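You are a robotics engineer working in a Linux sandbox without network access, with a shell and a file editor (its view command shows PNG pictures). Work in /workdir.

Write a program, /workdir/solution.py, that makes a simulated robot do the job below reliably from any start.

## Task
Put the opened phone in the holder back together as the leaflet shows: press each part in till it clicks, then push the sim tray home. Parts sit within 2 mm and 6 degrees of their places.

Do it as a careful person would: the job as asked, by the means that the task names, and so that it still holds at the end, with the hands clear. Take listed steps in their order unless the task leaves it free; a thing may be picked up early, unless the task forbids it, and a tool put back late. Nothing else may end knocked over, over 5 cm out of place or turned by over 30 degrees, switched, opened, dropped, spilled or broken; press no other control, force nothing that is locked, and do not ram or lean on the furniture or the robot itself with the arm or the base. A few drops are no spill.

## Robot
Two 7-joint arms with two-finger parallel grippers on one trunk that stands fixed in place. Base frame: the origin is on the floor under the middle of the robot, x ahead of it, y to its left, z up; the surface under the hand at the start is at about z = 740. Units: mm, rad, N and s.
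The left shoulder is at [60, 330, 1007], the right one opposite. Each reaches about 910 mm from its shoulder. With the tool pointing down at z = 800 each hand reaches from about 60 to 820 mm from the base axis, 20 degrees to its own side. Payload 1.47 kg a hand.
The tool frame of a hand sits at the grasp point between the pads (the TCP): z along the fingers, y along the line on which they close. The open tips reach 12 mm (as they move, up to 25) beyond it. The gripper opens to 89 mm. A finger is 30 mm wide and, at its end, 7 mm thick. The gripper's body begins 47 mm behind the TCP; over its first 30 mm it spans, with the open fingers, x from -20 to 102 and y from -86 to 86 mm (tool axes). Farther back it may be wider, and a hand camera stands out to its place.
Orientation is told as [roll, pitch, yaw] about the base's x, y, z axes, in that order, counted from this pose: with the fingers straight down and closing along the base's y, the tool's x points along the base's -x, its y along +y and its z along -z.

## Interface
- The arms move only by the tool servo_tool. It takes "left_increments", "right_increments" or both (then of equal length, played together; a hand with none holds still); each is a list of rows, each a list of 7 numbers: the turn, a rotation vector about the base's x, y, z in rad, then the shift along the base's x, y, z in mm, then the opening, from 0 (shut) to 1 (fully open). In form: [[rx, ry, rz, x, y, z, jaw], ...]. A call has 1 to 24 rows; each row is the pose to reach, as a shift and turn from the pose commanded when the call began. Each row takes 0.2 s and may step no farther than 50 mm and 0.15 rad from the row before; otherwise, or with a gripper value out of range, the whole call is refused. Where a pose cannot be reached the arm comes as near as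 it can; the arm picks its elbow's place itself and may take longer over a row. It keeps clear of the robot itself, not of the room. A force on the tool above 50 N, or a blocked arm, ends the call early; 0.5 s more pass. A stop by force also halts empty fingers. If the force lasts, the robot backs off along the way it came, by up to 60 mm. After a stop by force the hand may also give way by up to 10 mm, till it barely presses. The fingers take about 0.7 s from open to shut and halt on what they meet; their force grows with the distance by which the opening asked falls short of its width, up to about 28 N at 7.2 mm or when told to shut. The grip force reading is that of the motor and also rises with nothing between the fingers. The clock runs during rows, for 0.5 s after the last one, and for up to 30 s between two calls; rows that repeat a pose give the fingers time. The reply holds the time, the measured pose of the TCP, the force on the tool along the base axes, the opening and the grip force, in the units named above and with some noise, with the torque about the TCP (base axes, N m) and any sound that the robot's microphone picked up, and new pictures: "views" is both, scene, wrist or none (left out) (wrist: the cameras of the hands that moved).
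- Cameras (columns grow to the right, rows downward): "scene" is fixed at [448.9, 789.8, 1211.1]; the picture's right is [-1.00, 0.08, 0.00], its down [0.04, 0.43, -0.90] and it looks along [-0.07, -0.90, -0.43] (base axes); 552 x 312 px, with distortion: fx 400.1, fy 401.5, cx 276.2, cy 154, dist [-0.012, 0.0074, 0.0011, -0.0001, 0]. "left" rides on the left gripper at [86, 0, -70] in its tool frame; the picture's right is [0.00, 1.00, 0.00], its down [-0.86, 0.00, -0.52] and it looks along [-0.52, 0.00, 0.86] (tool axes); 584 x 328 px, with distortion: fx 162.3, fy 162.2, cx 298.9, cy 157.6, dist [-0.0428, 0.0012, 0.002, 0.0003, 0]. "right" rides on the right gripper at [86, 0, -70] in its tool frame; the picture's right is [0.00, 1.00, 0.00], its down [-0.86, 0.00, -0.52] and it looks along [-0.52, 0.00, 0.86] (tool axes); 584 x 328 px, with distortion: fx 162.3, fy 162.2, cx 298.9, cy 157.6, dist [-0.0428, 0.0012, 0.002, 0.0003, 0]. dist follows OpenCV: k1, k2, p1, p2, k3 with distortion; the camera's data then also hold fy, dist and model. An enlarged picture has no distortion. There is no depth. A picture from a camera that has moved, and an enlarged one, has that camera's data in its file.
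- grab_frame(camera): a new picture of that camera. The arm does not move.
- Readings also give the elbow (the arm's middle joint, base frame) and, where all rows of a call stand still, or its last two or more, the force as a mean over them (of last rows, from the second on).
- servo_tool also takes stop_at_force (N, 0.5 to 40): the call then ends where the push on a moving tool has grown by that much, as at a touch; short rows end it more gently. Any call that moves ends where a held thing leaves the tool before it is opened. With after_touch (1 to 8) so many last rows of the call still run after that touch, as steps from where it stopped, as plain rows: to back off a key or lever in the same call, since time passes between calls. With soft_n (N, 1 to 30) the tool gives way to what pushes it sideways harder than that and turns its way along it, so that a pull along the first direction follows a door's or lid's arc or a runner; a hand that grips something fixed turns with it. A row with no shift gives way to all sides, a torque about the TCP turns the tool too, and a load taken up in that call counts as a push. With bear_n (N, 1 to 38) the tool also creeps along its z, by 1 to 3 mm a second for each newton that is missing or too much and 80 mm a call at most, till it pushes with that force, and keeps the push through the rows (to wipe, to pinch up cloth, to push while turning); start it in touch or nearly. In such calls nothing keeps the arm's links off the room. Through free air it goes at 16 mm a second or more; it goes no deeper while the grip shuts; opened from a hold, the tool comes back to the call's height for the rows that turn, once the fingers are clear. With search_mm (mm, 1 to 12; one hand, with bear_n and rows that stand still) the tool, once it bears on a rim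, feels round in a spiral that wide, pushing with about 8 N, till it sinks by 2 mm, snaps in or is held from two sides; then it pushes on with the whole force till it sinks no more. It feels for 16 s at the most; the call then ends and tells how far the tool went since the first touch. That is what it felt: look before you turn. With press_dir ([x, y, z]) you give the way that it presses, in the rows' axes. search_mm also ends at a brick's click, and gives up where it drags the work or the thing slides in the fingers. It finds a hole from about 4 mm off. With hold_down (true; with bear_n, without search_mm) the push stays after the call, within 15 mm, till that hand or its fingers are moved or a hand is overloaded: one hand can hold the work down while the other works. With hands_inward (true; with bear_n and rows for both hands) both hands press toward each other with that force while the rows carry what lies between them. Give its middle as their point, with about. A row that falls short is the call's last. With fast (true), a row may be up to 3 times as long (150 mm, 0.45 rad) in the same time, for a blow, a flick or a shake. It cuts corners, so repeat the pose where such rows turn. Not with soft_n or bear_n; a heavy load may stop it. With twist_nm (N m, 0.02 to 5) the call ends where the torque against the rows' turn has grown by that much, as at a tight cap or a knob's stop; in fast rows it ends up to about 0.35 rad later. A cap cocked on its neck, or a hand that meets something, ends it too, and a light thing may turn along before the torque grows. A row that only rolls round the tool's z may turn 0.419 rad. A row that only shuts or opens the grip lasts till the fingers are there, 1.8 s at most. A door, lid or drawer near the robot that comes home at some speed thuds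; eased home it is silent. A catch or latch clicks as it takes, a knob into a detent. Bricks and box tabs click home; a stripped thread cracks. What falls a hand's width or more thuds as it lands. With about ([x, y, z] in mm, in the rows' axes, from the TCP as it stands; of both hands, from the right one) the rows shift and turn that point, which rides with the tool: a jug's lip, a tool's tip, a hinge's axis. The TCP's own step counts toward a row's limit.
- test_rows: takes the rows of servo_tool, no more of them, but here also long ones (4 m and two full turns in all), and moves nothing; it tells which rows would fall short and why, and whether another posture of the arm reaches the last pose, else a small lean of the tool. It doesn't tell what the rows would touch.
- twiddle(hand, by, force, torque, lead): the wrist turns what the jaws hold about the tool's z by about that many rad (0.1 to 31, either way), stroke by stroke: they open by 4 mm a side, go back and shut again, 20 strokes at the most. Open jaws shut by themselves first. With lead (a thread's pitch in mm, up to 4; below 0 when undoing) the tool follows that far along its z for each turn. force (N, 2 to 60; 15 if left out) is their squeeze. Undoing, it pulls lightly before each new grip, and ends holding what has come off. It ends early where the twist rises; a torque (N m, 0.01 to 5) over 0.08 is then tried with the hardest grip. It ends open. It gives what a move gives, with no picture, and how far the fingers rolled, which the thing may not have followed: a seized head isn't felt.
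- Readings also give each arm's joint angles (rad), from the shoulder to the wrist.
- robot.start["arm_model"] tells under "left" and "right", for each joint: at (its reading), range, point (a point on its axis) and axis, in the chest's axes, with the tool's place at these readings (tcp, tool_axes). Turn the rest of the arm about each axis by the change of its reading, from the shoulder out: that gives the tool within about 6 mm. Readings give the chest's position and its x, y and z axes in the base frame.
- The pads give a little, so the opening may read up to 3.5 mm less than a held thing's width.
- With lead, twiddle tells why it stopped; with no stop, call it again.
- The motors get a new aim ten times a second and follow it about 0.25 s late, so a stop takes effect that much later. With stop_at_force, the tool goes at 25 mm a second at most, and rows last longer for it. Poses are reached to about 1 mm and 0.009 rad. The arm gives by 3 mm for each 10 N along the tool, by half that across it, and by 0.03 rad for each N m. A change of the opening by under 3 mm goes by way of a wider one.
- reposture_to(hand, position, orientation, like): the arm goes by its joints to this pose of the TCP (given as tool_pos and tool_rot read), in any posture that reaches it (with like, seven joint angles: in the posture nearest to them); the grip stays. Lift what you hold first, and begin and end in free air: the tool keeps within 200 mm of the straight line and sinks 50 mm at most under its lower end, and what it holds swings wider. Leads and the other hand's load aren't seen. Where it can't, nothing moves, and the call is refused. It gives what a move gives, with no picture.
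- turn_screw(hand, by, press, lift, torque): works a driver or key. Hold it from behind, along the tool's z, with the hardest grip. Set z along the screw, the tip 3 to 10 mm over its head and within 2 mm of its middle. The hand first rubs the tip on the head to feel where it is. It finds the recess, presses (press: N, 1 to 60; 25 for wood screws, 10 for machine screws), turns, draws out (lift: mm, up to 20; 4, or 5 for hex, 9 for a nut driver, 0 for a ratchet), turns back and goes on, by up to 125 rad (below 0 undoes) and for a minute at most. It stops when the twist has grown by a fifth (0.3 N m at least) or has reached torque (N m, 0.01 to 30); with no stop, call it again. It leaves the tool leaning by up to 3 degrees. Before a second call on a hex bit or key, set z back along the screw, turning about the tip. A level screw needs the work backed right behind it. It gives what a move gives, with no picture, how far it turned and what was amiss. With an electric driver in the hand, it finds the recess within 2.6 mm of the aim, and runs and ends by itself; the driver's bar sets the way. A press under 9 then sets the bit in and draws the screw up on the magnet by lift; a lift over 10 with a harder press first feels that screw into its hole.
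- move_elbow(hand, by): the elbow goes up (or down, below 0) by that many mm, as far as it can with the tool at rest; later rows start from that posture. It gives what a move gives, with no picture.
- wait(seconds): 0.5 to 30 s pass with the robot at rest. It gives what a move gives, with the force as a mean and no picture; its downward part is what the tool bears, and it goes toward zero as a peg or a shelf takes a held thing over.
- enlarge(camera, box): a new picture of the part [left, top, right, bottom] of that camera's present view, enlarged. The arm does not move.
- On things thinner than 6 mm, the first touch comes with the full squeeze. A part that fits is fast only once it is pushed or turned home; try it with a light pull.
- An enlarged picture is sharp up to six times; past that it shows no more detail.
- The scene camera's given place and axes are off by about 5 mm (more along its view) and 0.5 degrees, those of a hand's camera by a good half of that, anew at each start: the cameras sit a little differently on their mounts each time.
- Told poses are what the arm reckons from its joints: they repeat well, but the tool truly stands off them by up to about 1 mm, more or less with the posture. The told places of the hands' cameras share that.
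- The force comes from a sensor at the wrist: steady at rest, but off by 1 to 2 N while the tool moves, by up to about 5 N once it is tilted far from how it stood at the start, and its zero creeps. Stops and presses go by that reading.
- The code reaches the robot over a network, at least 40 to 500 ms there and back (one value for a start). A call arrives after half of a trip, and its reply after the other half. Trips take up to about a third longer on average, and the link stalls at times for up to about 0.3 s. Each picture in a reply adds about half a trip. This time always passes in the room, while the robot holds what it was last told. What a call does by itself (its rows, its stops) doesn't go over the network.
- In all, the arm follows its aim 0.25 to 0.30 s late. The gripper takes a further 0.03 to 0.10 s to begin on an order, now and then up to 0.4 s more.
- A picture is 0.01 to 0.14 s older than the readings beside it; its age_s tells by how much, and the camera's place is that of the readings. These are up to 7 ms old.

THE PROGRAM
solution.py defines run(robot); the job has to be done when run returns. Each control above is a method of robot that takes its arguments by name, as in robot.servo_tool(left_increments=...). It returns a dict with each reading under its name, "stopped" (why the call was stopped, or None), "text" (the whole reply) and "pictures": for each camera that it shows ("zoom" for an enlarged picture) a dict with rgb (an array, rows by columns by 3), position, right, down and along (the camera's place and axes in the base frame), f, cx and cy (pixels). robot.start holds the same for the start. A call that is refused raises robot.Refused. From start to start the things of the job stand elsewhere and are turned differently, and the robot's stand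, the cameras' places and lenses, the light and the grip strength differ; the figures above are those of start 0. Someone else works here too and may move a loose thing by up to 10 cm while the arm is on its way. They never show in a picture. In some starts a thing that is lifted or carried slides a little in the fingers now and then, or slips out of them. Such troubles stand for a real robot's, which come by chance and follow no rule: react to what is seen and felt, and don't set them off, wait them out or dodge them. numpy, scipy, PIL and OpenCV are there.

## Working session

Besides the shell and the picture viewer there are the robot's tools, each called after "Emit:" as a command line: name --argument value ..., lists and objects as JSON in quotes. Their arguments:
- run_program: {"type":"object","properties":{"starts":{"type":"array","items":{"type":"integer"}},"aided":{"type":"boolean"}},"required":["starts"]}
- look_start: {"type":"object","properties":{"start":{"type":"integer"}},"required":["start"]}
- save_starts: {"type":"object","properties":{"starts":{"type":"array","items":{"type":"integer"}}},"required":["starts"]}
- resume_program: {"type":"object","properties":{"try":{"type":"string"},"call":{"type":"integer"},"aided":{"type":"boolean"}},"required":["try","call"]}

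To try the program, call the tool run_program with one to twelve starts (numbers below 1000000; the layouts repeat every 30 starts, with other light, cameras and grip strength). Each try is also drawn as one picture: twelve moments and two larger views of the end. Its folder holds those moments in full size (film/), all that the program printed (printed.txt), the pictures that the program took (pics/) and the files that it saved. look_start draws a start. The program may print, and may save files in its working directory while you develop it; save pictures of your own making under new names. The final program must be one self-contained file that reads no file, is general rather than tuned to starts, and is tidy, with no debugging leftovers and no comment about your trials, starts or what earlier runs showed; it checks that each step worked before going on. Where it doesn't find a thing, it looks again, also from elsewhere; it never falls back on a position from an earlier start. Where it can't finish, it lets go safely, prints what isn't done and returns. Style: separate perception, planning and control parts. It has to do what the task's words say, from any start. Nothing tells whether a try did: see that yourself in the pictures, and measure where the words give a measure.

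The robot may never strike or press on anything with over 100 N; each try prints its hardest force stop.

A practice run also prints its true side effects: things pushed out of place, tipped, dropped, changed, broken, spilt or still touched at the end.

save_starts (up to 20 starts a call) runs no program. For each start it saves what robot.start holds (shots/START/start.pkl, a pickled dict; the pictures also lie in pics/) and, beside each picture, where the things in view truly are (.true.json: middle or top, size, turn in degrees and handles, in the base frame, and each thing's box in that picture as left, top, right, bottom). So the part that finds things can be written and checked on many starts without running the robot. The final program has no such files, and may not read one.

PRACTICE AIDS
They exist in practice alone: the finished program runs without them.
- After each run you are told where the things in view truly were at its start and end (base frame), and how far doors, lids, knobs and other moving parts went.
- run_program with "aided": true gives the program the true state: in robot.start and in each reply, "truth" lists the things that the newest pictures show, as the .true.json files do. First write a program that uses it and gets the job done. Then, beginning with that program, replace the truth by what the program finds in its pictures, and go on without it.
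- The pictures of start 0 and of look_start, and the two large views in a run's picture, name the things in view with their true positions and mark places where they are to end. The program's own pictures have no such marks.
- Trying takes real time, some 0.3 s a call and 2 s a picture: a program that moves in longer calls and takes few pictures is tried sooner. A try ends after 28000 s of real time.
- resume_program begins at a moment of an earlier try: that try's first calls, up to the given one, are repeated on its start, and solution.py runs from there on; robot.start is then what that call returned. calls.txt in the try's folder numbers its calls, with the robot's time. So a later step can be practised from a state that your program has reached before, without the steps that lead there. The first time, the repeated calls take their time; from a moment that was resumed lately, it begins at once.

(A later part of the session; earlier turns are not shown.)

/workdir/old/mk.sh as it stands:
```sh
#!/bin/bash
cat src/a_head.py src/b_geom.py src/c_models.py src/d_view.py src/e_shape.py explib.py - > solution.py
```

```bash
cd /workdir && cat src/g*
```

```text
# ---------------------------------------------------------------------------------------------------------------------
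# Planning
# ---------------------------------------------------------------------------------------------------------------------

FINGER = 15.0  # half the width of a finger
OPEN = 88.8    # the widest opening
LEANS = np.radians(np.arange(0, 35, 2))
PRESS_LEAN = 0.35
NEAR = 12.0    # from how far off a part is drawn into its place
GIVE = 0.36    # how far the arm gives for each newton that it presses with
PINCH_LEANS = np.radians([48, 38, 0, -30, 56, 63])

# hand:  the hand's pose in the part's frame
# width: the part's width between the pads
# slack: how far short of that pose the fingers may come to rest, when they are to go down till they touch
Grip = namedtuple("Grip", "hand width slack")


class Trouble(Exception):
    """A step that did not work."""


class Lost(Trouble):
    """A part that a search did not find."""


class Jammed(Trouble):
    """A step that another attempt would not mend."""


def tip_depth(gap):
    """How far the fingertips reach beyond the TCP."""
    return np.interp(gap, [0, 8.1, 18.1, 35.9, 58.1, 75.8, OPEN], [24.3, 24.9, 25.1, 24.1, 21.3, 16.8, 12.2])


CORNER = np.array([0.5 - FINGER, 0, -tip_depth(0)])  # the corner of the shut fingertips that feels and presses


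def hand_points(gap):
    """Points on the fingers, under the gripper's body and round the wrist."""
    section = [(x, 0) for x in range(-15, 16, 3)] + list(product((-FINGER, 0, FINGER), range(4, 45, 5)))
    fingers = [(x, side * (gap / 2 + share * (6.5 + up / 3.5)), up - tip_depth(gap))
               for x, up in section for side in (-1, 1) for share in (0.1, 0.55, 1)]
    body = list(product(np.linspace(-102, 20, 7), np.linspace(-86, 86, 9), [47]))
    wrist = [(75 * np.cos(angle), 75 * np.sin(angle), 150) for angle in np.arange(12) * np.pi / 6]
    return np.array(fingers + body + wrist)


def box_points(shape, scale=1.0, margin=0.0, count=2):
    """A grid over the underside and the top of the box round a shape."""
    u, v = (np.linspace(-1, 1, count) * (scale * half + margin) for half in shape.half)
    return np.array(list(product(u, v, (shape.heights.min(), shape.heights.max()))))


class Relief:
    """A map, in cells of 1 mm, of how high the things stand that the hands have to keep clear of."""

    SPAN = 600

    def __init__(self, phone, mat, side, fitted, waiting):
        self.phone, self.corner = phone, phone.origin[:2] - self.SPAN
        self.map = np.full((2 * self.SPAN, 2 * self.SPAN), phone.origin[2] - PHONE_FLOOR)
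        self.add(phone, HOLDER)
        self.add(mat, SHAPES[f"{side} mat"].slabs)
        for part in PARTS:
            slabs, body = SHAPES[part.name].slabs, SHAPES[part.name].body
            if part in fitted:
                self.add(phone * part.seat, slabs)
            if part.side == side:
                pedestal = body._replace(length=PEDESTAL * body.length, width=PEDESTAL * body.width, corner=0, top=0)
                self.add(mat * part.rest, slabs if part in waiting else [pedestal])
        self.map = cv2.dilate(self.map, np.ones((3, 3)))

    def cells(self, points):
        return tuple(np.clip(np.round(points[:, :2] - self.corner).astype(int), 0, 2 * self.SPAN - 1).T)

    def add(self, frame, slabs):
        size = int(max(np.hypot(abs(s.u) + s.length / 2, abs(s.v) + s.width / 2) for s in slabs)) + 1
        points = np.mgrid[-size:size + 1, -size:size + 1, :1].reshape(3, -1).T + frame.origin
        owner = slab_at(slabs, frame.read(points)[:, :2])
        cells, tops = self.cells(points[owner >= 0]), np.array([s.top for s in slabs])[owner[owner >= 0]]
        self.map[cells] = np.maximum(self.map[cells], frame.origin[2] + tops)

    def height(self, points):
        return self.map[self.cells(np.atleast_2d(points))]

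    def sighted(self, eye, point):
        """Where the line of sight through a point comes down to a thing that lies on the relief."""
        heights = self.phone.origin[2] + np.arange(15, -PHONE_FLOOR, -1)
        line = eye + np.outer((heights - eye[2]) / (point[2] - eye[2]), point - eye)
        return line[np.argmax(heights < self.height(line) + 3)]

    def hides(self, eye, points):
        """The share of the points that something hides from the eye."""
        rays = (eye - points) / (eye - points)[:, 2:]
        return np.any([self.height(points + up * rays) > points[:, 2] + up for up in range(5, 40, 2)], axis=0).mean()

    def clearance(self, hand, gap):
        """How far the hand is above everything; a hand that would stand in the leaflet has none."""
        points = hand.place(hand_points(gap))
        beyond = self.phone.read(points)[:, 0] - LEAFLET - 0.4 * (points[:, 2] - self.phone.origin[2])
        return (points[:, 2] - self.height(points)).min() if beyond.max() < 0 else -np.inf


class Reach:
    """Which poses an arm takes at ease: the elbow up and a little bent, the wrist short of its stops."""

    TWIST = (0.2, 5.3)

    def __init__(self, start, side):
        model = start["arm_model"][side]
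        shoulder, elbow, wrist = (np.array(model["point"][i]) for i in (1, 3, 5))
        self.shoulder = np.array(start["chest position"]) + shoulder @ np.array(start["chest axes"])
        self.length = np.linalg.norm(elbow - shoulder) + np.linalg.norm(wrist - elbow) - 12
        self.tool = abs((wrist - model["tcp"]) @ model["tool_axes"][2])
        self.offset = np.sqrt(np.sum((wrist - model["tcp"]) ** 2) - self.tool ** 2)
        self.outward = 1 if side == "left" else -1

    def bearing(self, point):
        return np.arctan2(point[1] - self.shoulder[1], point[0] - self.shoulder[0])

    def twist(self, pose):
        """How far the wrist is turned from its first stop, where the camera is on the shoulder's side."""
        return wrap(self.outward * (pose.yaw - self.bearing(pose.origin)) - 2.8) + 2.8

    def yaw(self, pose):
        """The pose's yaw, counted within the turn that the wrist allows."""
        return self.bearing(pose.origin) + self.outward * self.twist(pose)

    def facing(self, point, yaw=0.0):
        """A level frame at the point, turned as nearly to the yaw as the wrist allows."""
        twist = np.clip(self.twist(at(*point, yaw)), self.TWIST[0] + 0.1, self.TWIST[1] - 0.1)
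        return at(*point, self.bearing(point) + self.outward * twist)

    def allows(self, *poses):
        for pose in poses:
            x, y, z = pose.read(self.shoulder)
            span = np.hypot(z - self.tool, np.hypot(x, y) - self.offset)
            if span > self.length or not self.TWIST[0] < self.twist(pose) < self.TWIST[1]:
                return False
        return True

    def serves(self, pose):
        """Whether the hand can come down to the pose from above."""
        return self.allows(pose, pose.raised(25))

    def nearest(self, pose):
        """The pose, moved toward the shoulder if it is out of reach, or away from it if the arm would be cramped."""
        away = turn(self.bearing(pose.origin))[:, 0]
        pose = pose.shifted(away * max(450 - (pose.origin - self.shoulder) @ away, 0))
        return next(filter(self.allows, (pose.shifted(-back * away) for back in range(0, 400, 5))), pose)

    def lean_to(self, spot, place, least=0.0):
        """The hand pose that brings a spot of the hand to a level frame, leaning outward no more than it must.

        A hand that is to lean by some least angle leans about its closing line alone.
        """
        toward = at(yaw=0 if least else self.bearing(place.origin) - place.yaw)
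        for lean in np.maximum(LEANS, least):
            pose = place * toward * at(pitch=-lean) * toward.inverse() * at(*-np.array(spot))
            if self.serves(pose):
                return pose
        raise Trouble("it is out of reach")


def turns_of(part):
    """The turns after which a part looks as before."""
    count = part.symmetry or 8
    return [at(yaw=2 * np.pi * k / count) for k in range(count)]


def offset(part, pose, place):
    """The part's pose in the frame of a place, turned as nearly like it as its symmetry allows."""
    local = place.inverse() * pose
    rest = wrap(local.yaw, 2 * np.pi / part.symmetry) if part.symmetry else 0
    return local * at(yaw=rest - local.yaw)


def lies_at(part, pose, place, distance, tilt):
    local = offset(part, pose, place)
    return np.hypot(*local.origin[:2]) < distance and abs(local.yaw) < 0.4 and local.tilt < tilt


def lined_up(part, local, tolerance):
    """Whether a part at that pose in its place's frame is fit to be pressed."""
    distance, swing = UNGUIDED.get(part, (tolerance, min(tolerance / SHAPES[part.name].radius, 0.06)))
    return np.hypot(*local.origin[:2]) < distance and abs(local.yaw) < swing


def fit_to_bed(part, local):
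    """Whether a finger may bring the part home from that pose in its place's frame; else it has to be taken up again.

    Under a finger the ribbon would click in askew, and the cover would catch on the phone's rim.
    """
    return part not in (RIBBON, COVER) or lined_up(part, local, 0)


def sits(part, local):
    """Whether a part may stay at that pose in its place's frame. As it clicks it is drawn in, but not turned."""
    return np.hypot(*local.origin[:2]) < (1.8 if part is COVER else 3) and abs(local.yaw) < 0.095


def grips_of(part):
    """The ways to take a part from its pedestal, the best first. Leaning fingers hold it near their low corner."""
    body = SHAPES[part.name].body
    leans = LEANS[LEANS > 0.5] if part is RIBBON else LEANS
    for half_turn, lean, quarters, sign in product((0, 2), leans, part.grips, (-1, 1)):
        width = body.length if quarters % 2 else body.width
        hold = at(*part.hold, (quarters + half_turn) * QUARTER)
        if part is not TRAY:
            hand = hold * at(pitch=sign * lean) * at(-sign * (FINGER - 3) * (lean > 0))
        elif half_turn == 0 and lean < 0.25:
            hand = (hold * at(-FINGER) * at(pitch=sign * lean) * at(FINGER)).raised(sign * lean * FINGER + lean * 5)
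        else:
            continue
        yield Grip(hand * at(z=tip_depth(width)), width, 0)


def plan_grip(reach, part, pose, goal):
    """A grip with which the arm reaches both the part on its pedestal and the pose where it is let go."""
    for grip in grips_of(part):
        if reach.serves(pose * grip.hand) and reach.serves(goal * grip.hand):
            return grip
    raise Trouble("no grip reaches both the part and its place")


def pinches_of(reach, relief, part, pose):
    """The ways to take a part that lies anyhow, by the low corners of the fingers; the best come first."""
    shape = SHAPES[part.name]
    body = shape.body
    thickness = body.top - body.bottom
    depth = max(thickness + 1, 3.8)
    yaws = np.arange(4) * QUARTER if part.symmetry else np.arange(8) * QUARTER / 2
    capping = part is COVER and lies_at(part, pose, relief.phone, 60, 0.15) and abs(relief.phone.read(pose.origin)[1]) < 6
    shares = (0, 0.35, -0.35, 0.65, -0.65) if part.symmetry else (0,)
    if part is RIBBON and pose.tilt > QUARTER:  # on its back, only its plugs stand up
        shares = (0.95, -0.95)
    for share, lean, yaw in product(shares, PINCH_LEANS, yaws):
        length, width = abs(turn(yaw)[:2, :2].T @ [body.length, body.width]) if part.symmetry else [body.width] * 2
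        middle = (pose.levelled() if capping else pose) * at(body.u, body.v, body.bottom + thickness / 2, yaw)
        across = middle.axes[:, 1]
        if abs(across[2]) > 0.5 or np.ptp(pose.place(shape.outline) @ across) > min(width + 1, OPEN - 9):
            continue
        ahead = np.cross(across, [0, 0, 1]) / np.hypot(*across[:2])
        axes = np.column_stack([ahead, across, np.cross(ahead, across)])
        level = Frame(middle.place([share * length / 2, 0, 0]), axes)
        corner = at(-np.sign(lean) * FINGER, 0, tip_depth(width))
        hand = level * at(z=thickness / 2 - depth) * at(pitch=lean) * corner
        slack = depth - (min(2.8, thickness - 0.7) if lean else 2.8)
        if capping:  # the fingers must not take the phone along
            hand = hand.raised(relief.phone.origin[2] + RIM - 0.7 - hand.place(-corner.origin)[2])
        opened, shut = (relief.clearance(hand, width + extra) for extra in (6, 1))
        if reach.serves(hand) and opened > -slack and shut > min(opened, 0) - 0.8:
            yield Grip(pose.inverse() * hand, width, slack)


def plan_pinches(reach, relief, part, pose, place):
    """Pinches, each with the turn of the place that it can bring the part to, or else with None."""
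    pinches = list(pinches_of(reach, relief, part, pose))
    goals = [place] if part is TRAY else [place * turned for turned in turns_of(part)]
    direct = [(grip, goal) for grip in pinches for goal in goals if grip.hand.tilt < 1
              and reach.serves(goal * grip.hand) and relief.clearance(goal * grip.hand, grip.width + 2) > -7.5]
    return direct or [(grip, None) for grip in sorted(pinches, key=lambda grip: laying(part, grip.hand)[1])]


def laying(part, hand):
    """How a part, with the hand at that pose in its frame, is laid on flat ground.

    Gives the edge on which it comes down, as a frame whose x points away from the part, and how steeply it then stands.
    """
    shape, options = SHAPES[part.name], []
    points = hand.place(hand_points(0))
    for sign in (1, -1):
        across = at(yaw=np.arctan2(-sign * hand.axes[0, 1], sign * hand.axes[1, 1]))
        hinge = across * at(across.read(shape.outline)[:, 0].max())
        for angle in np.radians(np.arange(0, 150, 3)):
            tipped = hinge * at(pitch=angle) * hinge.inverse()
            if (tipped * hand).tilt < 1.12 and tipped.place(points)[:, 2].min() > (0 if angle > 0.6 else -5):
                options.append((hinge, angle))
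                break
    return min(options, key=lambda option: option[1], default=(at(), np.pi))


def free_places(relief, part, mat, near, yaw):
    """Poses on the mat where the part would lie flat with room round it, the nearest to a point and a yaw first."""
    shape, body = SHAPES[part.name], SHAPES[f"{part.side} mat"].body
    support = np.vstack([box_points(shape, 0.5, count=5), box_points(shape, 0, 8, 3)])
    room = box_points(shape, 1, 9, 15)
    spots = mat.place([(u, v, 0) for u in np.arange(20, body.length, 10) - body.length / 2
                       for v in np.arange(20, body.width, 10) - body.width / 2])
    for step in (0, 1, -1, 2, -2, 3, -3, 4):
        for spot in sorted(spots, key=lambda spot: np.linalg.norm((spot - near)[:2])):
            place = at(*spot[:2], relief.height(spot)[0], yaw + step * QUARTER / 2)
            under, around = (relief.height(place.place(points)) - place.origin[2] for points in (support, room))
            if under.min() > -0.5 and around.max() < 0.5 and place.origin[2] > mat.origin[2] + 2:
                yield place


def ledges(mat, part):
    """Frames at the edges of the pedestals that are empty by that part's turn, with x pointing onto the pedestal."""
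    for owner, quarter in product(PARTS[:PARTS.index(part) + 1], range(4)):
        if owner.side == part.side:
            yield mat * owner.rest * at(yaw=quarter * QUARTER) * at(-PEDESTAL * SHAPES[owner.name].half[quarter % 2])


def plan_laying(reach, relief, mat, part, hand, held, gap):
    """Where to put the held part down: the hand's pose then, and the pose in which the part will come to rest.

    It is laid on the mat, right side up. Where the hand cannot turn it that far, it is stood on its edge, to be
    pinched anew; that takes a ledge, for the fingers to reach down beside.
    """
    def options():
        if thickness > 2.5 and angle > np.arctan2(2 * np.linalg.norm(hinge.origin), thickness + 1) - 0.1:
            for steep, ledge in product(QUARTER + np.array([0, 0.08, 0.16]), list(ledges(mat, part))):
                yield ledge * at(2.5), steep, QUARTER
        for place in free_places(relief, part, mat, hand.origin, relief.phone.yaw):
            yield place * hinge, angle, 0

    hinge, angle = laying(part, held.inverse())
    thickness = SHAPES[part.name].body.top - SHAPES[part.name].body.bottom
    for foot, steep, final in options():
        goal = foot * at(pitch=steep) * hinge.inverse() * held.inverse()
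        place = foot * at(pitch=final) * hinge.inverse()
        if reach.serves(goal) and relief.clearance(goal, gap + 8) > (-0.5 if steep > 0.6 else -5):
            if not final or any(laying(part, grip.hand)[1] < 0.8 for grip in pinches_of(reach, relief, part, place)):
                return goal, place
    raise Trouble("there is no room to lay it down")


def shoves_along(reach, relief, shape, pose, way):
    """The pushes along a level frame's x, ever longer, for which both the fingers and the part have room."""
    points, inner = way.read(pose.place(box_points(shape, count=15))), pose.place(box_points(shape, 1, -2, 15))
    x, _, z = points[abs(points[:, 1]) < 7].T
    step = 1.5 + max((relief.height(inner) - inner[:, 2]).max(), 0)
    for pitch in (-PRESS_LEAN, PRESS_LEAN, 0.6):
        corner = way * at(x.min() - 5, 0, z[x < x.min() + 2].max(), np.pi * (pitch < 0))
        hand, overlap = corner * at(pitch=pitch) * at(-np.sign(pitch) * FINGER, 0, tip_depth(0)), 6
        for run in range(0, 100, 5):
            shift, ahead = (run + 5) * way.axes[:, 0], inner + run * way.axes[:, 0]
            overlap = min(overlap, *(relief.clearance(end, 0) for end in (hand, hand.shifted(shift))))
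            blocked = np.any(relief.height(ahead) > ahead[:, 2] + step)
            blocked |= relief.phone.read(ahead)[:, 0].max() > LEAFLET - 50
            if blocked or overlap < 0.8 or not reach.serves(hand) or not reach.serves(hand.shifted(shift)):
                break
            if run % 15 == 10:
                yield hand.raised(-overlap), shift


def plan_shoves(reach, relief, part, pose):
    """The ways to push a part to where it can be pinched, or else toward the robot: the hand's pose and the shift."""
    def merit(shove):
        pinches = len(list(islice(pinches_of(reach, relief, part, pose.shifted(shove[1])), 6)))
        return 20 * pinches - np.linalg.norm(shove[1]) / 5 if pinches else -shove[1][0] / 20 - 5

    shape, level = SHAPES[part.name], pose.axes[:, np.argmin(abs(pose.axes[2, :2]))]
    yaws = np.arctan2(level[1], level[0]) + np.arange(0, 4, 1 if part.symmetry else 0.5) * QUARTER
    middle = pose.place(box_points(shape)).mean(0)
    ways = [list(shoves_along(reach, relief, shape, pose, at(*middle, yaw))) for yaw in yaws]
    return sorted((max(shoves, key=merit) for shoves in ways if shoves), key=merit, reverse=True)
```

```bash
cd /workdir && cat src/h* src/i*
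```

```text
# ---------------------------------------------------------------------------------------------------------------------
# Control
# ---------------------------------------------------------------------------------------------------------------------

class Progress:
    """What both hands know: roughly where the phone is, what is in it, and how many clicks are still to be heard."""

    def __init__(self):
        self.phone, self.fitted = at(560, 0), []
        self.owed = self.pops = 0

    def hear(self, reply):
        sounds = " ".join(line for line in reply.get("text", "").splitlines() if line.startswith("heard"))
        if sounds:
            note("   !", sounds)
        self.pops += sounds.count("pop")
        self.owed += sounds.count("pop") - sounds.count("snap") - sounds.count("click")


class Arm:
    """One arm with its gripper and camera."""

    def __init__(self, robot, side, progress):
        self.robot, self.side, self.progress = robot, side, progress
        self.reach = Reach(robot.start, side)
        self.take(robot.start)
        self.aim, self.opening = self.pose, self.gap
        self.lens = View(robot.start["pictures"][side])
        self.eye, self.pictures = self.pose.inverse() * self.lens.told, 1
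        self.mount, self.white = np.zeros(6), white_of(self.lens)

    def order(self, control, **arguments):
        try:
            reply = control(**arguments)
        except self.robot.Refused as refusal:
            raise Trouble(f"the robot refused a move ({refusal})")
        self.progress.hear(reply)
        return reply

    def take(self, reply):
        self.reply = reply
        self.pose = at(*self.read("tool_pos"), *self.read("tool_rot")[::-1])

    def read(self, name):
        return np.array(self.reply[f"{self.side}_{name}"], float)

    @property
    def gap(self):
        return float(self.read("finger_gap"))

    @property
    def grips(self):
        return self.read("grip_force") > 1.5 and self.gap > 3

    def holds(self, width):
        return self.grips and -2.5 < self.gap - width < 1.5

    def is_at(self, pose, distance):
        miss = pose.step_to(self.pose)
        return np.linalg.norm(miss[:3]) < distance and np.linalg.norm(miss[3:]) < 0.015 + distance / 150

    def play(self, poses, openings=None, **options):
        """Send poses as the rows of one call. Tells whether something stopped the hand."""
        rows = [[*Rotation.from_matrix(pose.axes @ self.aim.axes.T).as_rotvec().tolist(),
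                 *(pose.origin - self.aim.origin).tolist(), float(opening / OPEN)]
                for pose, opening in zip(poses, openings or [self.opening] * len(poses))]
        self.take(self.order(self.robot.servo_tool, **{f"{self.side}_increments": rows}, **options))
        stopped = self.reply["stopped"]
        if stopped and "stop_at_force" not in options or not stopped and not self.is_at(poses[-1], 8):
            note("   !", stopped, poses[-1].step_to(self.pose), self.gap, self.read("joint angles"))
        self.aim = poses[-1] if not stopped and self.is_at(poses[-1], 8) else self.pose
        if stopped and "left the tool" in stopped:
            raise Trouble("it left the fingers")
        return bool(stopped)

    def unwind(self, pose):
        """Go to a pose in free air by the joints, into the plain posture with the elbow up."""
        reach = self.reach
        like = [-reach.outward * reach.bearing(pose.origin), 0.4, 0, 1.9, 0, 1, reach.twist(pose) - np.pi]
        self.take(self.order(self.robot.reposture_to, hand=self.side, position=pose.origin.tolist(),
                             orientation=Rotation.from_matrix(pose.axes).as_euler("xyz").tolist(),
                             like=[float(angle) for angle in like]))
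        self.aim = self.pose

    def path(self, start, goal, pace):
        """Poses from start to goal, at most `pace` mm apart, turning the way that the wrist allows."""
        def numbers(pose):
            lean = Rotation.from_matrix(pose.axes @ turn(-pose.yaw)).as_rotvec()
            return np.array([*pose.origin, self.reach.yaw(pose), *lean])

        first, last = numbers(start), numbers(goal)
        shift, swing, tilt = (np.linalg.norm(change) for change in np.split(last - first, [3, 4]))
        steps = np.linspace(first, last, int(max(shift / pace, (swing + tilt) / 0.13)) + 2)[1:]
        return [Frame(step[:3], Rotation.from_rotvec(step[4:]).as_matrix() @ turn(step[3])) for step in steps]

    def move(self, *goals, pace=40, opening=None, rest=1, **options):
        """Go through the goals in straight lines, as far as the arm follows. Tells whether something stopped it."""
        if opening is not None:
            self.opening = float(np.clip(opening, 0, OPEN))
        poses = [pose for start, goal in zip((self.aim, *goals), goals) for pose in self.path(start, goal, pace)]
        poses += poses[-1:] * rest
        for rows in np.array_split(poses, (len(poses) - 1) // 22 + 1):
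            stopped = self.play(list(rows), **options)
            if self.aim is not rows[-1]:
                break
        return stopped

    def travel(self, goal, floor, load, opening=None):
        """Go up till the hand and the points of its load are above the floor, then across, and down to the goal."""
        def clear(pose):
            return pose.raised(max(floor - pose.place(points)[:, 2].min(), 0))

        def glide(*goals, **options):
            if self.move(*goals, pace=pace, **options):
                raise Trouble("the hand met something on its way")

        points, pace = np.vstack([hand_points(0), *load]), 20 if load else 30
        if opening not in (None, self.opening) and not self.is_at(clear(self.pose), 5):
            glide(clear(self.aim), rest=0)
        glide(*map(clear, [self.aim, *self.path(self.aim, goal, pace - 1)]), opening=opening)
        if not self.is_at(clear(goal), 6) or not load and abs(self.read("joint angles")[0]) > 2.2:
            note("* unwinding", self.read("joint angles"), clear(goal).step_to(self.pose))
            glide(clear(self.aim).raised(40))
            try:
                self.unwind(clear(goal).raised(40))
            except Trouble:
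                glide(clear(goal).raised(40))
        for _ in range(3):
            if self.is_at(goal, 1):
                return
            if not self.is_at(self.aim, 1):
                self.aim = self.pose
            glide(goal, **{"stop_at_force": 7} if goal.origin[2] < clear(goal).origin[2] - 12 else {})
        if not self.is_at(goal, 3):
            raise Trouble("the arm does not get there")

    def ease_fingers(self, opening):
        """Move the fingers slowly: shut at speed, they tip a thin part over."""
        openings = [*np.linspace(self.opening, opening, 13)[1:], opening, opening]
        self.opening = opening
        self.play([self.aim] * len(openings), openings)

    def feel(self, shift, force=2.0, pace=0.8):
        """Creep by the shift till the push has grown by the force. Tells whether it did."""
        return self.move(self.aim.shifted(shift), pace=pace, rest=0, stop_at_force=force)

    def settle(self, goal, tolerance, hop=(0, 0, 3)):
        """The arm lands with some scatter: hop off and land again till it is within the tolerances of the goal."""
        aim = goal
        for _ in range(8):
            miss = self.pose.origin - goal.origin
            if np.all(abs(miss) <= tolerance):
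                break
            aim = aim.shifted(-0.3 * miss)
            if self.move(aim.shifted(hop), aim, pace=4, stop_at_force=4):
                break

    def view(self, picture):
        """The camera's told place is steadier than the hand's, so each picture also tells where the hand is."""
        view = View(picture, self.mount, self.white)
        self.pictures += 1
        self.eye = self.eye.nudged(self.eye.step_to(self.pose.inverse() * view.told) / self.pictures)
        self.pose = view.told * self.eye.inverse()
        return view

    def look_around(self):
        return self.view(self.order(self.robot.grab_frame, camera=self.side)["pictures"][self.side])

    def look(self, pose, radius):
        """An enlarged picture of what lies within the radius of a pose."""
        return self.look_at(pose.place([radius * turn(angle)[:, 0] for angle in np.arange(8) * np.pi / 4]))

    def look_at(self, points, margin=0):
        """An enlarged picture of some points."""
        pixels = self.lens.project(points, (self.pose * self.eye).nudged(self.mount))
        size = self.lens.size * np.clip(((np.ptp(pixels, axis=0) + 2 * margin) / self.lens.size).max(), 1 / 6, 1)
        corner = np.clip((pixels.min(0) + pixels.max(0) - size) / 2, 0, self.lens.size - size)
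        box = [*corner.tolist(), *(corner + size).tolist()]
        return self.view(self.order(self.robot.enlarge, camera=self.side, box=box)["pictures"]["zoom"])


# ---------------------------------------------------------------------------------------------------------------------
# The job: finding things
# ---------------------------------------------------------------------------------------------------------------------

MISS = {}


def note(*words):
    pass


class Finder:
    """Finds things with one arm. The arms reckon places a little differently, so each keeps its own measurements."""

    def __init__(self, robot, side, progress):
        self.arm, self.progress = Arm(robot, side, progress), progress
        self.reach = self.arm.reach
        self.rest = self.reach.facing((540, 450 * self.reach.outward, TABLE + 170))
        self.phone = self.mat = None
        self.part = None         # the part being worked on
        self.whereabouts = None  # where it was last, once it is off its pedestal
        self.held = None         # its pose in the hand's frame, while it is held
        self.overviews = {}      # the mat and the phone, as they were before each part was picked up

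    @property
    def table(self):
        return TABLE if self.phone is None else self.phone.origin[2] - PHONE_FLOOR

    @property
    def shape(self):
        return SHAPES[self.part.name]

    @property
    def seat(self):
        return self.phone * self.part.seat

    @property
    def middle(self):
        return at(*(self.phone.origin + self.mat.origin)[:2] / 2, self.table)

    def relief(self):
        return Relief(self.phone, self.mat, self.arm.side, self.progress.fitted, PARTS[PARTS.index(self.part) + 1:])

    def go(self, goal, opening=None):
        """Travel clear above everything on the table."""
        load = [self.held.place(box_points(self.shape))] if self.held else []
        self.arm.travel(goal, self.table + (43 if load else 51), load, opening)

    def park(self):
        self.go(self.rest, OPEN)

    def view_from(self, point, height, yaw=0.0):
        """Bring the open hand over a point, or as near to that as it reaches upright."""
        self.go(self.reach.nearest(self.reach.facing((point[0], point[1], self.table + height), yaw)), OPEN)

    def face(self, point, distance, yaw=0.0):
        """Point the open hand at a point, from that far above it."""
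        self.go(self.reach.lean_to((0, 0, -distance), self.reach.facing(point, yaw)), OPEN)

    def touch(self, point, slack, force=2.0, yaw=0.0):
        """Lower a corner of the shut fingers onto a point whose height is known within the slack. Gives its height."""
        pose = self.reach.lean_to(CORNER, self.reach.facing(point, yaw), PRESS_LEAN)
        self.go(pose.raised(slack + 6), 0)
        self.arm.move(pose.raised(slack), pace=4, stop_at_force=4)
        if not self.arm.feel([0, 0, -2 * slack], force):
            raise Trouble("the fingers felt nothing there")
        return self.arm.pose.place(CORNER)[2]

    def survey(self, name, z, near, yaw=0.0):
        """Find the phone or a mat in wide pictures, from several places if need be."""
        centre = near
        for shift in ((-120, 0), (-120, 0), (-200, 90), (-200, -90), (0, 0), (-60, 120), (-60, -120)):
            self.view_from(at(*centre[:2], 0, yaw).place([*shift, 0]), 230, yaw)
            match = locate(self.arm.look_around(), SHAPES[name], at(*near[:2], z), 260, np.pi, count=5)
            note("survey", name, match)
            if match.score > 0.55 and match.colour > 0.55:
                return match.pose
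            centre = match.pose.origin if centre is near else near
        raise Trouble(f"the {name} is not to be seen")

    def measure_phone(self):
        """Find the phone, and from it how the camera sits on the hand."""
        arm = self.arm
        for swing in (0, 0.25, -0.25):
            rough = self.progress.phone = self.survey("phone", TABLE + PHONE_FLOOR, self.progress.phone.origin)
            views = []
            for back, height, yaw in ((95, 130, 0), (13, 90, 2.5), (13, 90, 1.0), (13, 90, -0.7)):
                self.view_from(rough.place([-back, 0, 0]), height, (yaw + swing) * self.reach.outward)
                views.append(arm.look(rough * at(-13), 52))
            seen = locate(views[-1], SHAPES["battery bed"], rough, 16, 0.06, (9, 9, 9, 1e-3, 1e-3, 0.1)).pose
            mount, phone, agreement = calibrate(views, rough, self.touch(seen.place([-30, 0, 0]), 10))
            note("phone", phone, mount * [1, 1, 1, 1e3, 1e3, 1e3], agreement)
            if agreement > 0.75:
                arm.mount, self.phone = mount, phone
                return
        raise Trouble("the pictures of the phone do not agree")

    def marks_in_sight(self, hand, part, gap):
        """The phone's marks that are not hidden with the hand and the part at these poses in the phone's frame."""
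        marks, eye = phone_with(self.progress.fitted), self.arm.eye.nudged(self.arm.mount).origin
        half = self.shape.body.length / 2, self.shape.body.width / 2
        shown = marks.only(lambda points: unhidden(hand.read(points), eye, gap, hand.inverse() * part, half))
        return shown if len(shown.points) > 0.3 * len(marks.points) and self.part is not COVER else None

    def refresh_phone(self, marks):
        """Measure the phone anew, since the arm's reckoning shifts with its posture. Tells whether it was seen."""
        view = self.arm.look_at(self.phone.place(marks.outline), 8)
        starts = [self.phone * at(u, v) for u, v in ((0, 0), (2.5, 0), (-2.5, 0), (0, 2.5), (0, -2.5))]
        match = max((fit([view], marks, start, self.phone, (3, 3, 3, 0.003, 0.003, 0.01)) for start in starts),
                    key=lambda match: match.score)
        note("approach", self.part.name, match, view, self.phone, dict(shown=marks.outline, n=len(self.progress.fitted)), self.arm.read("joint angles")[:3])
        if match.score > 0.5:
            self.phone = match.pose.levelled()
        return match.score > 0.5

    def inspect(self, guess):
        """Look closely at the part's pedestal, and feel how high the part lies. Gives its pose, or None."""
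        part = self.part
        self.face(guess.origin, 55)
        view = self.arm.look(guess, self.shape.radius + 10)
        match = locate(view, self.shape, guess, 10, 0.12 if part.symmetry else 0, (20, 20, 1, 1e-3, 1e-3, 0.5))
        note("inspect", part.name, match, view, guess)
        if not convincing(match):
            return None
        pose = view.slide(match.pose, self.touch(match.pose.place(part.crown), 4.5) - part.crown[2])
        note("felt", pose.origin[2] - self.table, "seen", match.pose.origin[2] - self.table)
        pose = fit([view], self.shape, pose, pose, LYING).pose
        self.mat = self.mat.shifted(pose.origin - guess.origin)
        return pose

    def find_on_mat(self):
        """The pose of the part on its pedestal, or None. Where it is not, the mat may have been moved."""
        pose = self.mat and self.inspect(self.mat * self.part.rest)
        if pose is None:
            last = self.mat or self.phone.shifted([0, 240 * self.reach.outward, 0])
            seen = self.survey(f"{self.arm.side} mat", self.table, last.origin, QUARTER * self.reach.outward)
            self.mat = seen * at(yaw=wrap(seen.yaw - last.yaw, QUARTER) + last.yaw - seen.yaw)
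            pose = self.inspect(self.mat * self.part.rest)
        return pose

    def face_seat(self):
        """Look down on the part's place; on that of the cover from the end with the lenses, which show how it lies."""
        self.face(self.seat.origin, 55, np.pi * (self.part is COVER))

    def find_in_phone(self, yaw):
        """The pose of the part where it lies near its place with about that yaw, or None."""
        arm, part, shape = self.arm, self.part, self.shape
        self.face_seat()
        marks = self.marks_in_sight(self.phone.inverse() * arm.pose, part.seat.raised(2), OPEN)
        if marks:
            self.refresh_phone(marks)
        guess = (self.seat * at(yaw=yaw - self.seat.yaw)).raised(1.2 if self.progress.owed > 0 else 0.2)
        view = arm.look(guess, shape.radius + NEAR)
        if part is COVER:  # its outline runs into the phone's
            shape = LENSES
        else:
            shape = shape.only(lambda points: view.covers(self.phone.raised(RIM), (75, 35), guess.place(points)))
        match = locate(view, shape, guess, NEAR, 0.35 if part.symmetry else 0, (9, 9, 0.25, 0.1, 0.1, 0.3), 4)
        note("in phone", part.name, match, view, guess)
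        return match.pose if convincing(match) else None

    def overlook(self):
        """A picture of the mat, the phone and all that lies round them."""
        self.face(self.middle.origin + [25, 0, 0], 240)
        return self.arm.look_at(self.middle.place(list(product((-150, 170), (-230, 230), [0]))))

    def outlooks(self, points, yaws, back=0):
        """Where to hold the hand over, that far back from the points, to see them from those yaws; free views first."""
        relief, eye = self.relief(), self.arm.eye.raised(55).origin
        middle = np.maximum(points.mean(0), [-np.inf, -np.inf, self.table + 8])
        spots = [self.reach.facing(at(*middle, yaw).place([-back, 0, 0]), yaw) for yaw in yaws]
        return sorted((spot for spot in spots if relief.clearance(spot.raised(55), OPEN) > 3),
                      key=lambda spot: max(relief.hides(spot.place(eye), points), 0.1))

    def confirm(self, shape, pose):
        """Look closely at what may be the shape, from two sides. Gives its pose, or None if it is something else."""
        if pose.tilt > 0.5:
            yaws = np.arctan2(*-pose.axes[1::-1, 2]) + np.array([-0.55, 0.55, 0, -1.1, 1.1])
        else:
            yaws = np.array([0, 1.4, 2.3, 3.2, 4.1, 4.9]) * self.reach.outward
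        views = []
        for spot in self.outlooks(pose.place(shape.outline), yaws, 55 * (pose.tilt > 1.1))[:2]:
            self.face(spot.origin, 55, spot.yaw)
            views.append(self.arm.look(at(*pose.origin), shape.radius + 14))
            starts = [pose, *search(views[-1], shape, pose, 14, 0.2, 2)]
            match = refit(views[-1:], shape, starts + [start * at(yaw=np.pi) for start in starts[1:2]], (8, 5, 3, 3))
            note("confirm", self.part.name, match, views[-1], pose, dict(under=shape is not self.shape))
            if not convincing(match):
                return None
            pose, first = match.pose, pose
        if len(views) < 2:
            return None
        match = refit(views, shape, [crossing(views, first, pose)], (8, 5, 3, 3))
        note("* both", self.part.name, match, match.pose.origin[2] - self.table, np.degrees(match.pose.tilt))
        return match.pose if convincing(match, 0.5, 0.62) else None

    def identify(self, point, pair):
        """The pose of the part if it lies near the point, on its top, its back or its side; else None.

        An empty pocket looks much like a part's back, so that counts only where a pair of overviews shows a change.
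        """
        for spot in self.outlooks(point + box_points(self.shape, 0, 5), np.array([0, 2.1, 4.2]) * self.reach.outward):
            self.face(spot.origin, 55 + self.shape.radius / 2, spot.yaw)
            view, scores = self.arm.look(at(*point), self.shape.radius + 18), [0]
            for shape, side in ((self.shape, at()), (self.shape.underside(), OVER)):
                match = recognise(view, shape, point)
                note("suspect", self.part.name, match, view, np.degrees(match.pose.tilt), dict(under=side is OVER, point=point))
                pose = convincing(match, 0.68) and self.confirm(shape, match.pose)
                if pose and (side is not OVER or not pair or has_changed(pair, pose.place(shape.spots))):
                    return pose * side
                scores.append(match.score * (match.colour > 0.1 and not pose))
            if max(scores) < 0.5:
                break
        return None

    def suspects(self, point, pair):
        """Where the part may have got to: first where something has changed, then where something stands out."""
        def spots(earlier, view, plane, radius, covered):
            def wanted(points):
                hidden = np.any([view.covers(frame, half, points) for frame, half in covered], axis=0)
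                return ~hidden & (self.phone.read(points)[..., 0] < LEAFLET - 40)

            found = blots(view, earlier, self.shape, plane.raised(9), radius, wanted)
            return [self.relief().sighted(view.camera.origin, spot) for spot in islice(found, 3 if earlier else 2)]

        def pedestals(parts):
            return [(self.mat * part.rest, SHAPES[part.name].half + 3) for part in parts if part.side == self.arm.side]

        index, phone = PARTS.index(self.part), (self.phone.raised(RIM), (84, 40))
        if pair:
            known = pedestals([self.part]) if index in self.overviews else [phone, *pedestals(PARTS[:index + 1])]
            yield from spots(*pair, self.middle, 300, known)
        for spot in (point, (self.mat * self.part.rest).origin):
            yield [*spot[:2], self.relief().height(spot)[0] + 2]
        bolts = [(self.phone * at(0, v, -20), (8, 8)) for v in (-72, 72)]
        for yaw in (QUARTER * self.reach.outward, 0):
            self.face([*point[:2], self.table], 260, yaw)
            view = self.arm.look(at(*point[:2], self.table), 200)
            note("hunt", self.part.name, view)
            known = [phone, *bolts, *pedestals(PARTS[index + 1:])]
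            yield from spots(None, view, at(*point[:2], self.table), 200, known)

    def hunt(self, point):
        """The pose of the part, which was last known to be at a point."""
        pair, tried = None, []
        if self.overviews:
            pair = self.overviews.get(PARTS.index(self.part), self.overviews[min(self.overviews)]), self.overlook()
            note("hunt", self.part.name, pair[1])
            seen = locate(pair[1], SHAPES[f"{self.arm.side} mat"], self.mat, 110, 0.6)
            note("mat", seen, self.mat)
            if convincing(seen) and np.hypot(*(seen.pose.origin - self.mat.origin)[:2]) > 4:
                self.mat = seen.pose
        for spot in map(np.array, self.suspects(point, pair)):
            if all(np.linalg.norm((spot - other)[:2]) > 6 for other in tried):
                tried.append(spot)
                pose = self.identify(spot, pair)
                if pose:
                    return pose
        raise Lost("it is nowhere to be seen")

    def see_in_hand(self, grip):
        """See how the part sits between the fingers. It may have slid down in them."""
        if not self.arm.holds(grip.width):
            raise Trouble("it left the fingers")
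        guess = self.arm.pose * self.held
        view = self.arm.look(guess, self.shape.radius + 6)
        along = 1.5 - abs(self.held.axes[1, :2])
        firm, slid = (locate(view, self.shape, guess, 5, 0, (*along * give, 0.7 * give, 0.1, 0.1, 0.02))
                      for give in (1, 4))
        match = slid if slid.score > firm.score + 0.08 else firm
        note("in hand", self.part.name, match, view, guess, "slid" * (match is slid))
        if match.score > 0.5:
            self.held = self.arm.pose.inverse() * match.pose
```

```bash
cd /workdir && cat src/a* src/b* src/c* src/k*; cat tail_d.py tail_t.py; cat mk.sh
```

```text
"""Refit the opened phone: find each part, set it in its place, press it till it clicks, push the sim tray home.

Units are mm, rad and N. The phone, the mats and the parts each have a frame of their own: u points to the phone's top
end, v to its left and z up, from the phone's floor or from the thing's underside. A hand's frame sits at its TCP, with
z up when the fingers point down, y along their closing line, and the camera on the -x side.
"""
import copy
from collections import namedtuple
from contextlib import suppress
from itertools import islice, product

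import cv2
import numpy as np
from scipy.optimize import least_squares
from scipy.spatial.transform import Rotation


# ---------------------------------------------------------------------------------------------------------------------
# Geometry
# ---------------------------------------------------------------------------------------------------------------------

QUARTER = np.pi / 2


def wrap(angle, period=2 * np.pi):
    return (angle + period / 2) % period - period / 2


def turn(yaw):
    c, s = np.cos(yaw), np.sin(yaw)
    return np.array([[c, -s, 0], [s, c, 0], [0, 0, 1]])


class Frame:
    """A rigid pose. `a * b` is the pose b, given in the frame a."""

    def __init__(self, origin, axes):
        self.origin, self.axes = np.array(origin, float), np.array(axes, float)

    def __mul__(self, inner):
        return Frame(self.place(inner.origin), self.axes @ inner.axes)

    def inverse(self):
        return Frame(-self.origin @ self.axes, self.axes.T)

    def place(self, points):
        """Points of this frame in the outer frame."""
        return np.asarray(points, float) @ self.axes.T + self.origin

    def read(self, points):
        """Points of the outer frame in this frame."""
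        return (np.asarray(points, float) - self.origin) @ self.axes

    def shifted(self, shift):
        return Frame(self.origin + shift, self.axes)

    def raised(self, height):
        return self.shifted([0, 0, height])

    def nudged(self, step):
        """Shifted by step[:3] and turned by the rotation vector step[3:], both in its own axes."""
        return self * Frame(step[:3], cv2.Rodrigues(np.array(step[3:], float))[0])

    def step_to(self, other):
        """The step by which `nudged` leads to the other pose."""
        return np.append(self.read(other.origin), Rotation.from_matrix(self.axes.T @ other.axes).as_rotvec())

    def levelled(self):
        return at(*self.origin, self.yaw)

    @property
    def yaw(self):
        return np.arctan2(self.axes[1, 0] - self.axes[0, 1], self.axes[0, 0] + self.axes[1, 1])

    @property
    def tilt(self):
        return np.arccos(np.clip(self.axes[2, 2], -1, 1))


def at(x=0.0, y=0.0, z=0.0, yaw=0.0, pitch=0.0, roll=0.0):
    return Frame([x, y, z], Rotation.from_euler("xyz", [roll, pitch, yaw]).as_matrix())


# ---------------------------------------------------------------------------------------------------------------------
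# The phone, the mats and the parts
# ---------------------------------------------------------------------------------------------------------------------

Slab = namedtuple("Slab", "u v length width corner bottom top colour")

SILVER, BLACK, WHITE, COPPER = (185, 176, 170), (50, 50, 53), (240, 235, 238), (200, 128, 98)
TEAL, SLATE, BLUE, GREY = (75, 160, 162), (70, 70, 72), (70, 140, 205), (150, 148, 152)

LOOKS = {
    "main board": [
        (0, 0, 33, 46, 1, 0, 1, (52, 100, 68)), (3.6, 11.5, 21.5, 19.1, 0, 1.1, 2.05, SILVER),
        (5.3, -11, 18.6, 20, 0, 1.1, 2.05, SILVER), (5, -9.5, 10.1, 11.1, 0, 2.15, 2.15, COPPER),
        (-13.4, 14.4, 2.55, 9.3, 0, 1.35, 1.35, SILVER), (-13.4, -12.05, 2.2, 7.35, 0, 1.35, 1.35, SILVER)],
    "large camera": [
        (0, 0, 14.9, 14.9, 0.3, 0, 3.9, SILVER), (0, 0, 12, 12, 6, 4.2, 4.9, BLACK),
        (0, 0, 4.2, 4.2, 2.1, 5.15, 5.15, SILVER), (0, 0, 3, 3, 1.5, 5.15, 5.15, BLACK)],
    "small camera": [
        (0, 0, 11.9, 11.9, 0.3, 0, 3.6, (195, 150, 75)), (0, 0, 9.6, 9.6, 4.8, 3.85, 4.5, BLACK),
        (0, 0, 3.4, 3.4, 1.7, 4.75, 4.75, SILVER), (0, 0, 2.4, 2.4, 1.2, 4.75, 4.75, BLACK)],
    "earpiece": [(0, 0, 7, 16, 0.3, 0, 3.15, BLACK), (0, 0, 3.8, 12.2, 1.9, 3.5, 3.5, COPPER)],
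    "vibration motor": [(0, 0, 10, 10, 5, 0, 3, (150, 140, 140)), (0, 0, 8.1, 8.1, 4.05, 3.6, 3.6, (210, 62, 60))],
    "charging board": [
        (0, 0, 18, 30, 1, 0, 1.1, (62, 82, 128)), (-3, 8, 8.1, 10.1, 0, 1.3, 3.1, SILVER),
        (-5.3, -4.55, 7.3, 8.7, 0.8, 1.7, 3.75, SILVER), (5.5, 0, 3.7, 9.9, 0, 1.2, 3.3, BLACK),
        (5.5, 0, 2.55, 8.4, 0, 3.4, 3.4, SILVER)],
    "loudspeaker": [
        (0, 0, 18, 20, 0.8, 0, 3.95, (62, 63, 68)), (2.4, 0, 9.2, 14.1, 1.5, 4.5, 4.5, SILVER),
        (-6.5, 0, 3.15, 14.15, 0, 4.5, 4.5, WHITE)],
    "battery": [
        (0, 0, 77.6, 57.8, 0.5, 0, 3.5, (185, 180, 180)), (36.4, 0, 4.8, 57.6, 0, 4.2, 4.2, (215, 168, 45)),
        (36, -22.1, 6, 6, 0, 4.3, 4.3, BLACK)],
    "ribbon": [
        (0, 0, 98.1, 12.1, 0, 0.1, 0.3, (195, 120, 60)), (46.7, 0, 4, 10.1, 0, 0.35, 0.35, SILVER),
        (-46.7, 0, 4, 10.1, 0, 0.35, 0.35, SILVER)],
    "shield": [
        (4, 0, 24, 44, 2, 0.6, 0.9, (66, 66, 70)), (-10.5, 13, 11, 18, 1, 0.6, 0.9, (66, 66, 70)),
        *[(u, v, 2.9, 2.9, 1.45, 1, 1, SILVER) for u in (13, -5) for v in (19.05, -19.6)]],
    "cover": [(0, 0, 158, 75, 9, 0, 3, (55, 160, 165)), (56.7, 25.5, 37.3, 18, 7, 4, 4.8, BLACK)],
    "sim tray": [
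        (0, 0, 15, 27.4, 1, 0, 1.35, (85, 158, 158)), (0, 5, 8.9, 12.3, 0.5, 1.35, 1.35, WHITE),
        (0, 5, 7.1, 9, 1.2, 1.35, 1.35, (202, 157, 78))],
    "battery bed": [
        (-13, 0, 66, 48, 0, 0, 0, SLATE), *[(-13, v, 54.1, 8.1, 0, 0.05, 0.05, (190, 205, 230)) for v in (17, -17)]],
    "left mat": [(0, 0, 200, 210, 8, 0, 4, BLUE)],
    "right mat": [(0, 0, 240, 230, 8, 0, 4, BLUE)],
}
LOOKS["phone"] = [(0, 0, 158, 75, 9, 0, 4.5, TEAL), (0, 0, 152, 70, 6, 4.5, 0, GREY), *LOOKS["battery bed"],
                  (47.5, -10.1, 35, 48, 0, 0, 2, SLATE), (47.5, -22, 16.3, 24, 0, 2.05, 2.05, SILVER)]

TABLE = 740.0       # about where the table's top is; the heights that matter are felt
PHONE_FLOOR = 30.2  # above the table
PHONE_BACK = -2.2   # the phone's underside, the walls of its pockets and its rim, above its floor
WALL = 1.8
RIM = 5.1
COVER_TOP = 6.8

# What the hands have to keep clear of, in the frame of the phone or of a mat.
HOLDER = [Slab(u, 0, length, width, corner, 0, top, None) for u, length, width, corner, top in (
    (0, 24, 164, 0, -22), (0, 198, 122, 0, -20), (-75, 18, 86, 0, 4), (75, 18, 86, 0, 4), (0, 158, 75, 9, RIM),
    (0, 152, 70, 6, WALL), (-12.5, 77, 57, 0, 0))]
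PEDESTAL = 0.8   # its size, as a share of its part's
LEAFLET = 190.0  # how far beyond the phone's middle the wrist may go

# side:     the hand that works the part, and so the mat that it lies on
# rest:     its pedestal, in the mat's frame
# seat:     its place, in the phone's frame
# symmetry: how many turns of it look alike
# grips:    the hand's yaw in its frame, the best first
# hold:     where the middle of the fingers' lower edge is when they grip it
# crown:    the point of its top that is felt and pressed
Part = namedtuple("Part", "name side rest seat symmetry grips hold crown")

PARTS = [  # in the leaflet's order
    Part("main board", "left", at(60, 55, 14.2), at(47.5, -10.1, 2.05), 1, (1, 0), (0, 0, -3), (1, 0, 2.1)),
    Part("large camera", "left", at(60, -15, 14.2), at(66, 25.5), 4, (0, 1), (0, 0, -1.2), (0, 0, 5.1)),
    Part("small camera", "left", at(60, -70, 14.2), at(46.5, 25.5), 4, (0, 1), (0, 0, -1.5), (0, 0, 4.75)),
    Part("earpiece", "left", at(0, -70, 14.2), at(71.5, -9), 2, (1, 0), (0, 0, -1.8), (-1.2, 0, 3.45)),
    Part("vibration motor", "left", at(-60, -70, 14.2), at(-65.5, 28), 0, (1, 0), (0, 0, -0.6), (0, -1.5, 3.6)),
    Part("charging board", "left", at(-60, 55, 14.2), at(-65.5, 4.5), 1, (1, 0), (0, 0, -3.5), (0, 0, 3.3)),
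    Part("loudspeaker", "left", at(-60, -15, 14.2), at(-65.5, -23.2), 1, (1, 0), (0, 0, -1), (0, 0, 4.5)),
    Part("battery", "right", at(58, 68, 14.2), at(-12.5, 0), 1, (0,), (0, 0, -1.8), (0, 0, 4.2)),
    Part("ribbon", "left", at(0, 35, 14.1, QUARTER), at(-13.4, 4.3, 4.2), 2, (0,), (0, 0, -0.6), (0, 0, 0.3)),
    Part("shield", "right", at(-30, 68, 14.2), at(47.5, -10.1, 4.8), 1, (0,), (4, 0, -3.5), (3, 0, 1)),
    Part("cover", "right", at(0, -52, 17.2), at(0, 0, 3.1), 1, (2,), (0, 0, -3), (0, 0, 3.7)),
    Part("sim tray", "right", at(-88, 72, 14.2), at(47.55, -23.8, 0.05), 1, (-1,), (0, -18, -6), (0, 0, 1.35)),
]
MOTOR, (RIBBON, SHIELD, COVER, TRAY) = PARTS[4], PARTS[-4:]
SIDE = 37.5                         # half the phone's width
MOUTH = TRAY.seat * at(0, -27.4)    # the tray with its nose at the slot

# Parts with no pocket to guide them, and how far off they may lie, in mm and in rad, when they are pressed.
UNGUIDED = {RIBBON: (2.4, 0.075), SHIELD: (2.4, 0.075), COVER: (1.4, 0.02)}


def assemble(hands):
    for hand in hands.values():
        with suppress(Trouble):
            hand.arm.unwind(hand.rest)
        hand.park()
    working = None
    for side, part in [(side, None) for side in hands] + [(part.side, part) for part in PARTS]:
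        if working and working is not hands[side]:
            working.park()
        working = hands[side]
        if part:
            working.fit(part)
        else:
            working.measure_phone()


def run(robot):
    progress = Progress()
    hands = {side: Fitter(robot, side, progress) for side in ("right", "left")}
    try:
        assemble(hands)
        print("The phone is back together.")
    except Trouble as trouble:
        undone = [part.name for part in PARTS if part not in progress.fitted]
        print(f"Stopped at the {undone[0]}: {trouble}. Not done: {', '.join(undone)}.")
    for hand in hands.values():
        with suppress(Trouble):
            hand.let_go()
            hand.park()
# random drops of all parts, some stood on edge or flipped first
import random
STAND=[]; PD=.6; _F3=Fitter
class Fitter(_F3):
    def fit(s,part):
        s.stand=part.name in STAND; super().fit(part)
    def advance(s,pose,failures):
        if s.stand:
            s.stand=False; fake=pose*at(z=s.shape.body.top)*OVER
            grips=sorted(pinches_of(s.reach,s.relief(),s.part,fake),key=lambda g:laying(s.part,g.hand)[1])
            if grips:
                s.pick(fake,grips[0]); s.lay_down(); note('* STOOD'); s.whereabouts=s.whereabouts.levelled().shifted([4,4,0]); raise Trouble('stood on purpose')
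        return super().advance(pose,failures)
_run3=run
def run(robot):
    global ONLY
    rnd=random.Random(int(robot.start['pictures']['left']['rgb'].astype(int).sum()))
    ONLY=ONLY or [p.name for p in PARTS]
    STAND.append(rnd.choice(['large camera','small camera','earpiece','loudspeaker']))
    if rnd.random()<.5: FLIP.append('ribbon')
    for p in PARTS:
        if p.name not in STAND+FLIP:
            DROPS[p.name]=[(round(rnd.uniform(.03,.97),2),round(rnd.uniform(-15,15))) for _ in range(2 if p is MOTOR else rnd.random()<PD)]
    _run3(robot)
ONLY=None; DROPS={}; FLIP=[]; STOP=None
_Fitter=Fitter
class Fitter(_Fitter):
    def fit(s,part):
        if ONLY and part.name not in ONLY: return
        print('=====',part.name,'%.0f/%.0fs'%(s.arm.reply['clock'],_time.time()-_T0)); s.flip=part.name in FLIP
        try: super().fit(part); RES.append(part.name+':True')
        except Trouble as t:
            print('TROUBLE',t); RES.append(part.name+':False'); note('* TRUTH',truth_of(s,part))
            if not ONLY: raise
    def hunt(s,point):
        try: p=super().hunt(point)
        except Trouble:
            s.overlook(); note('* TRUTH',truth_of(s,s.part),point); raise
        t=truth_of(s,s.part); c=p.place(box_points(s.shape).mean(0))
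        note('* found',s.phone.read(c)+[0,0,PHONE_FLOOR],'tilt %.0f'%np.degrees(p.tilt),*(('err',np.round(c-t[0]['centre']),'true tilt',t[0]['tilt']) if t else ()),'%.0fs'%(_time.time()-_T0))
        return p
    def drop(s,f):
        a=s.arm; f,side=f if isinstance(f,tuple) else (f,0); r=s.mat*s.part.rest; e=s.seat
        now=a.aim*s.held; d=e.origin-r.origin; d[2]=0; d/=np.linalg.norm(d)
        P=at(*(r.origin+f*(e.origin-r.origin)+[side,0,0]),now.yaw+min(f,1)*wrap(e.yaw-now.yaw)*s.first)*now.levelled().inverse()*now
        s.first=0
        g=P*s.held.inverse()
        if not s.reach.allows(g): g=a.aim.shifted(P.origin-now.origin)
        g=g.raised(s.table+43-min(g.place(hand_points(0))[:,2].min(),(g*s.held).place(box_points(s.shape))[:,2].min()))
        s.go(g.shifted(-25*d)); w=a.gap+5; note('* DROP',f,side)
        try: a.play([g.shifted(k*d) for k in (-20,0,20,30,30)],[a.opening,w,w,w,w])
        except Trouble: pass
        a.opening=w
        raise Trouble('dropped on purpose')
    def lift(s,grip,held):
        super().lift(grip,held); s.first=not grip.slack
        if DROPS.get(s.part.name): s.drop(DROPS[s.part.name].pop(0))
    def advance(s,pose,failures):
        if s.flip:
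            s.flip=False; s.arm.move(s.arm.aim)
            fake=pose*at(z=s.shape.body.top)*OVER
            for _ in range(2):
                grip,_=([(g,None) for g in sorted(pinches_of(s.reach,s.relief(),s.part,fake),key=lambda g:laying(s.part,g.hand)[1])]+[(0,0)])[0]
                if not grip: raise TimeUp
                s.pick(fake,grip); s.lay_down(); fake=s.whereabouts
                if fake.tilt<1: break
            note('* FLIPPED'); s.whereabouts=fake.levelled(); return False
        return super().advance(pose,failures)
    def measure_phone(s):
        if not ONLY or any(p.side==s.arm.side and p.name in ONLY for p in PARTS): super().measure_phone()
_run=run
def run(robot):
    try: _run(robot)
    except TimeUp: RES.append('TIME UP')
    summary(); _print('real %.0f s'%(_time.time()-_T0))
#!/bin/bash
cat src/[a-y]_*.py devlib.py - > solution.py
```

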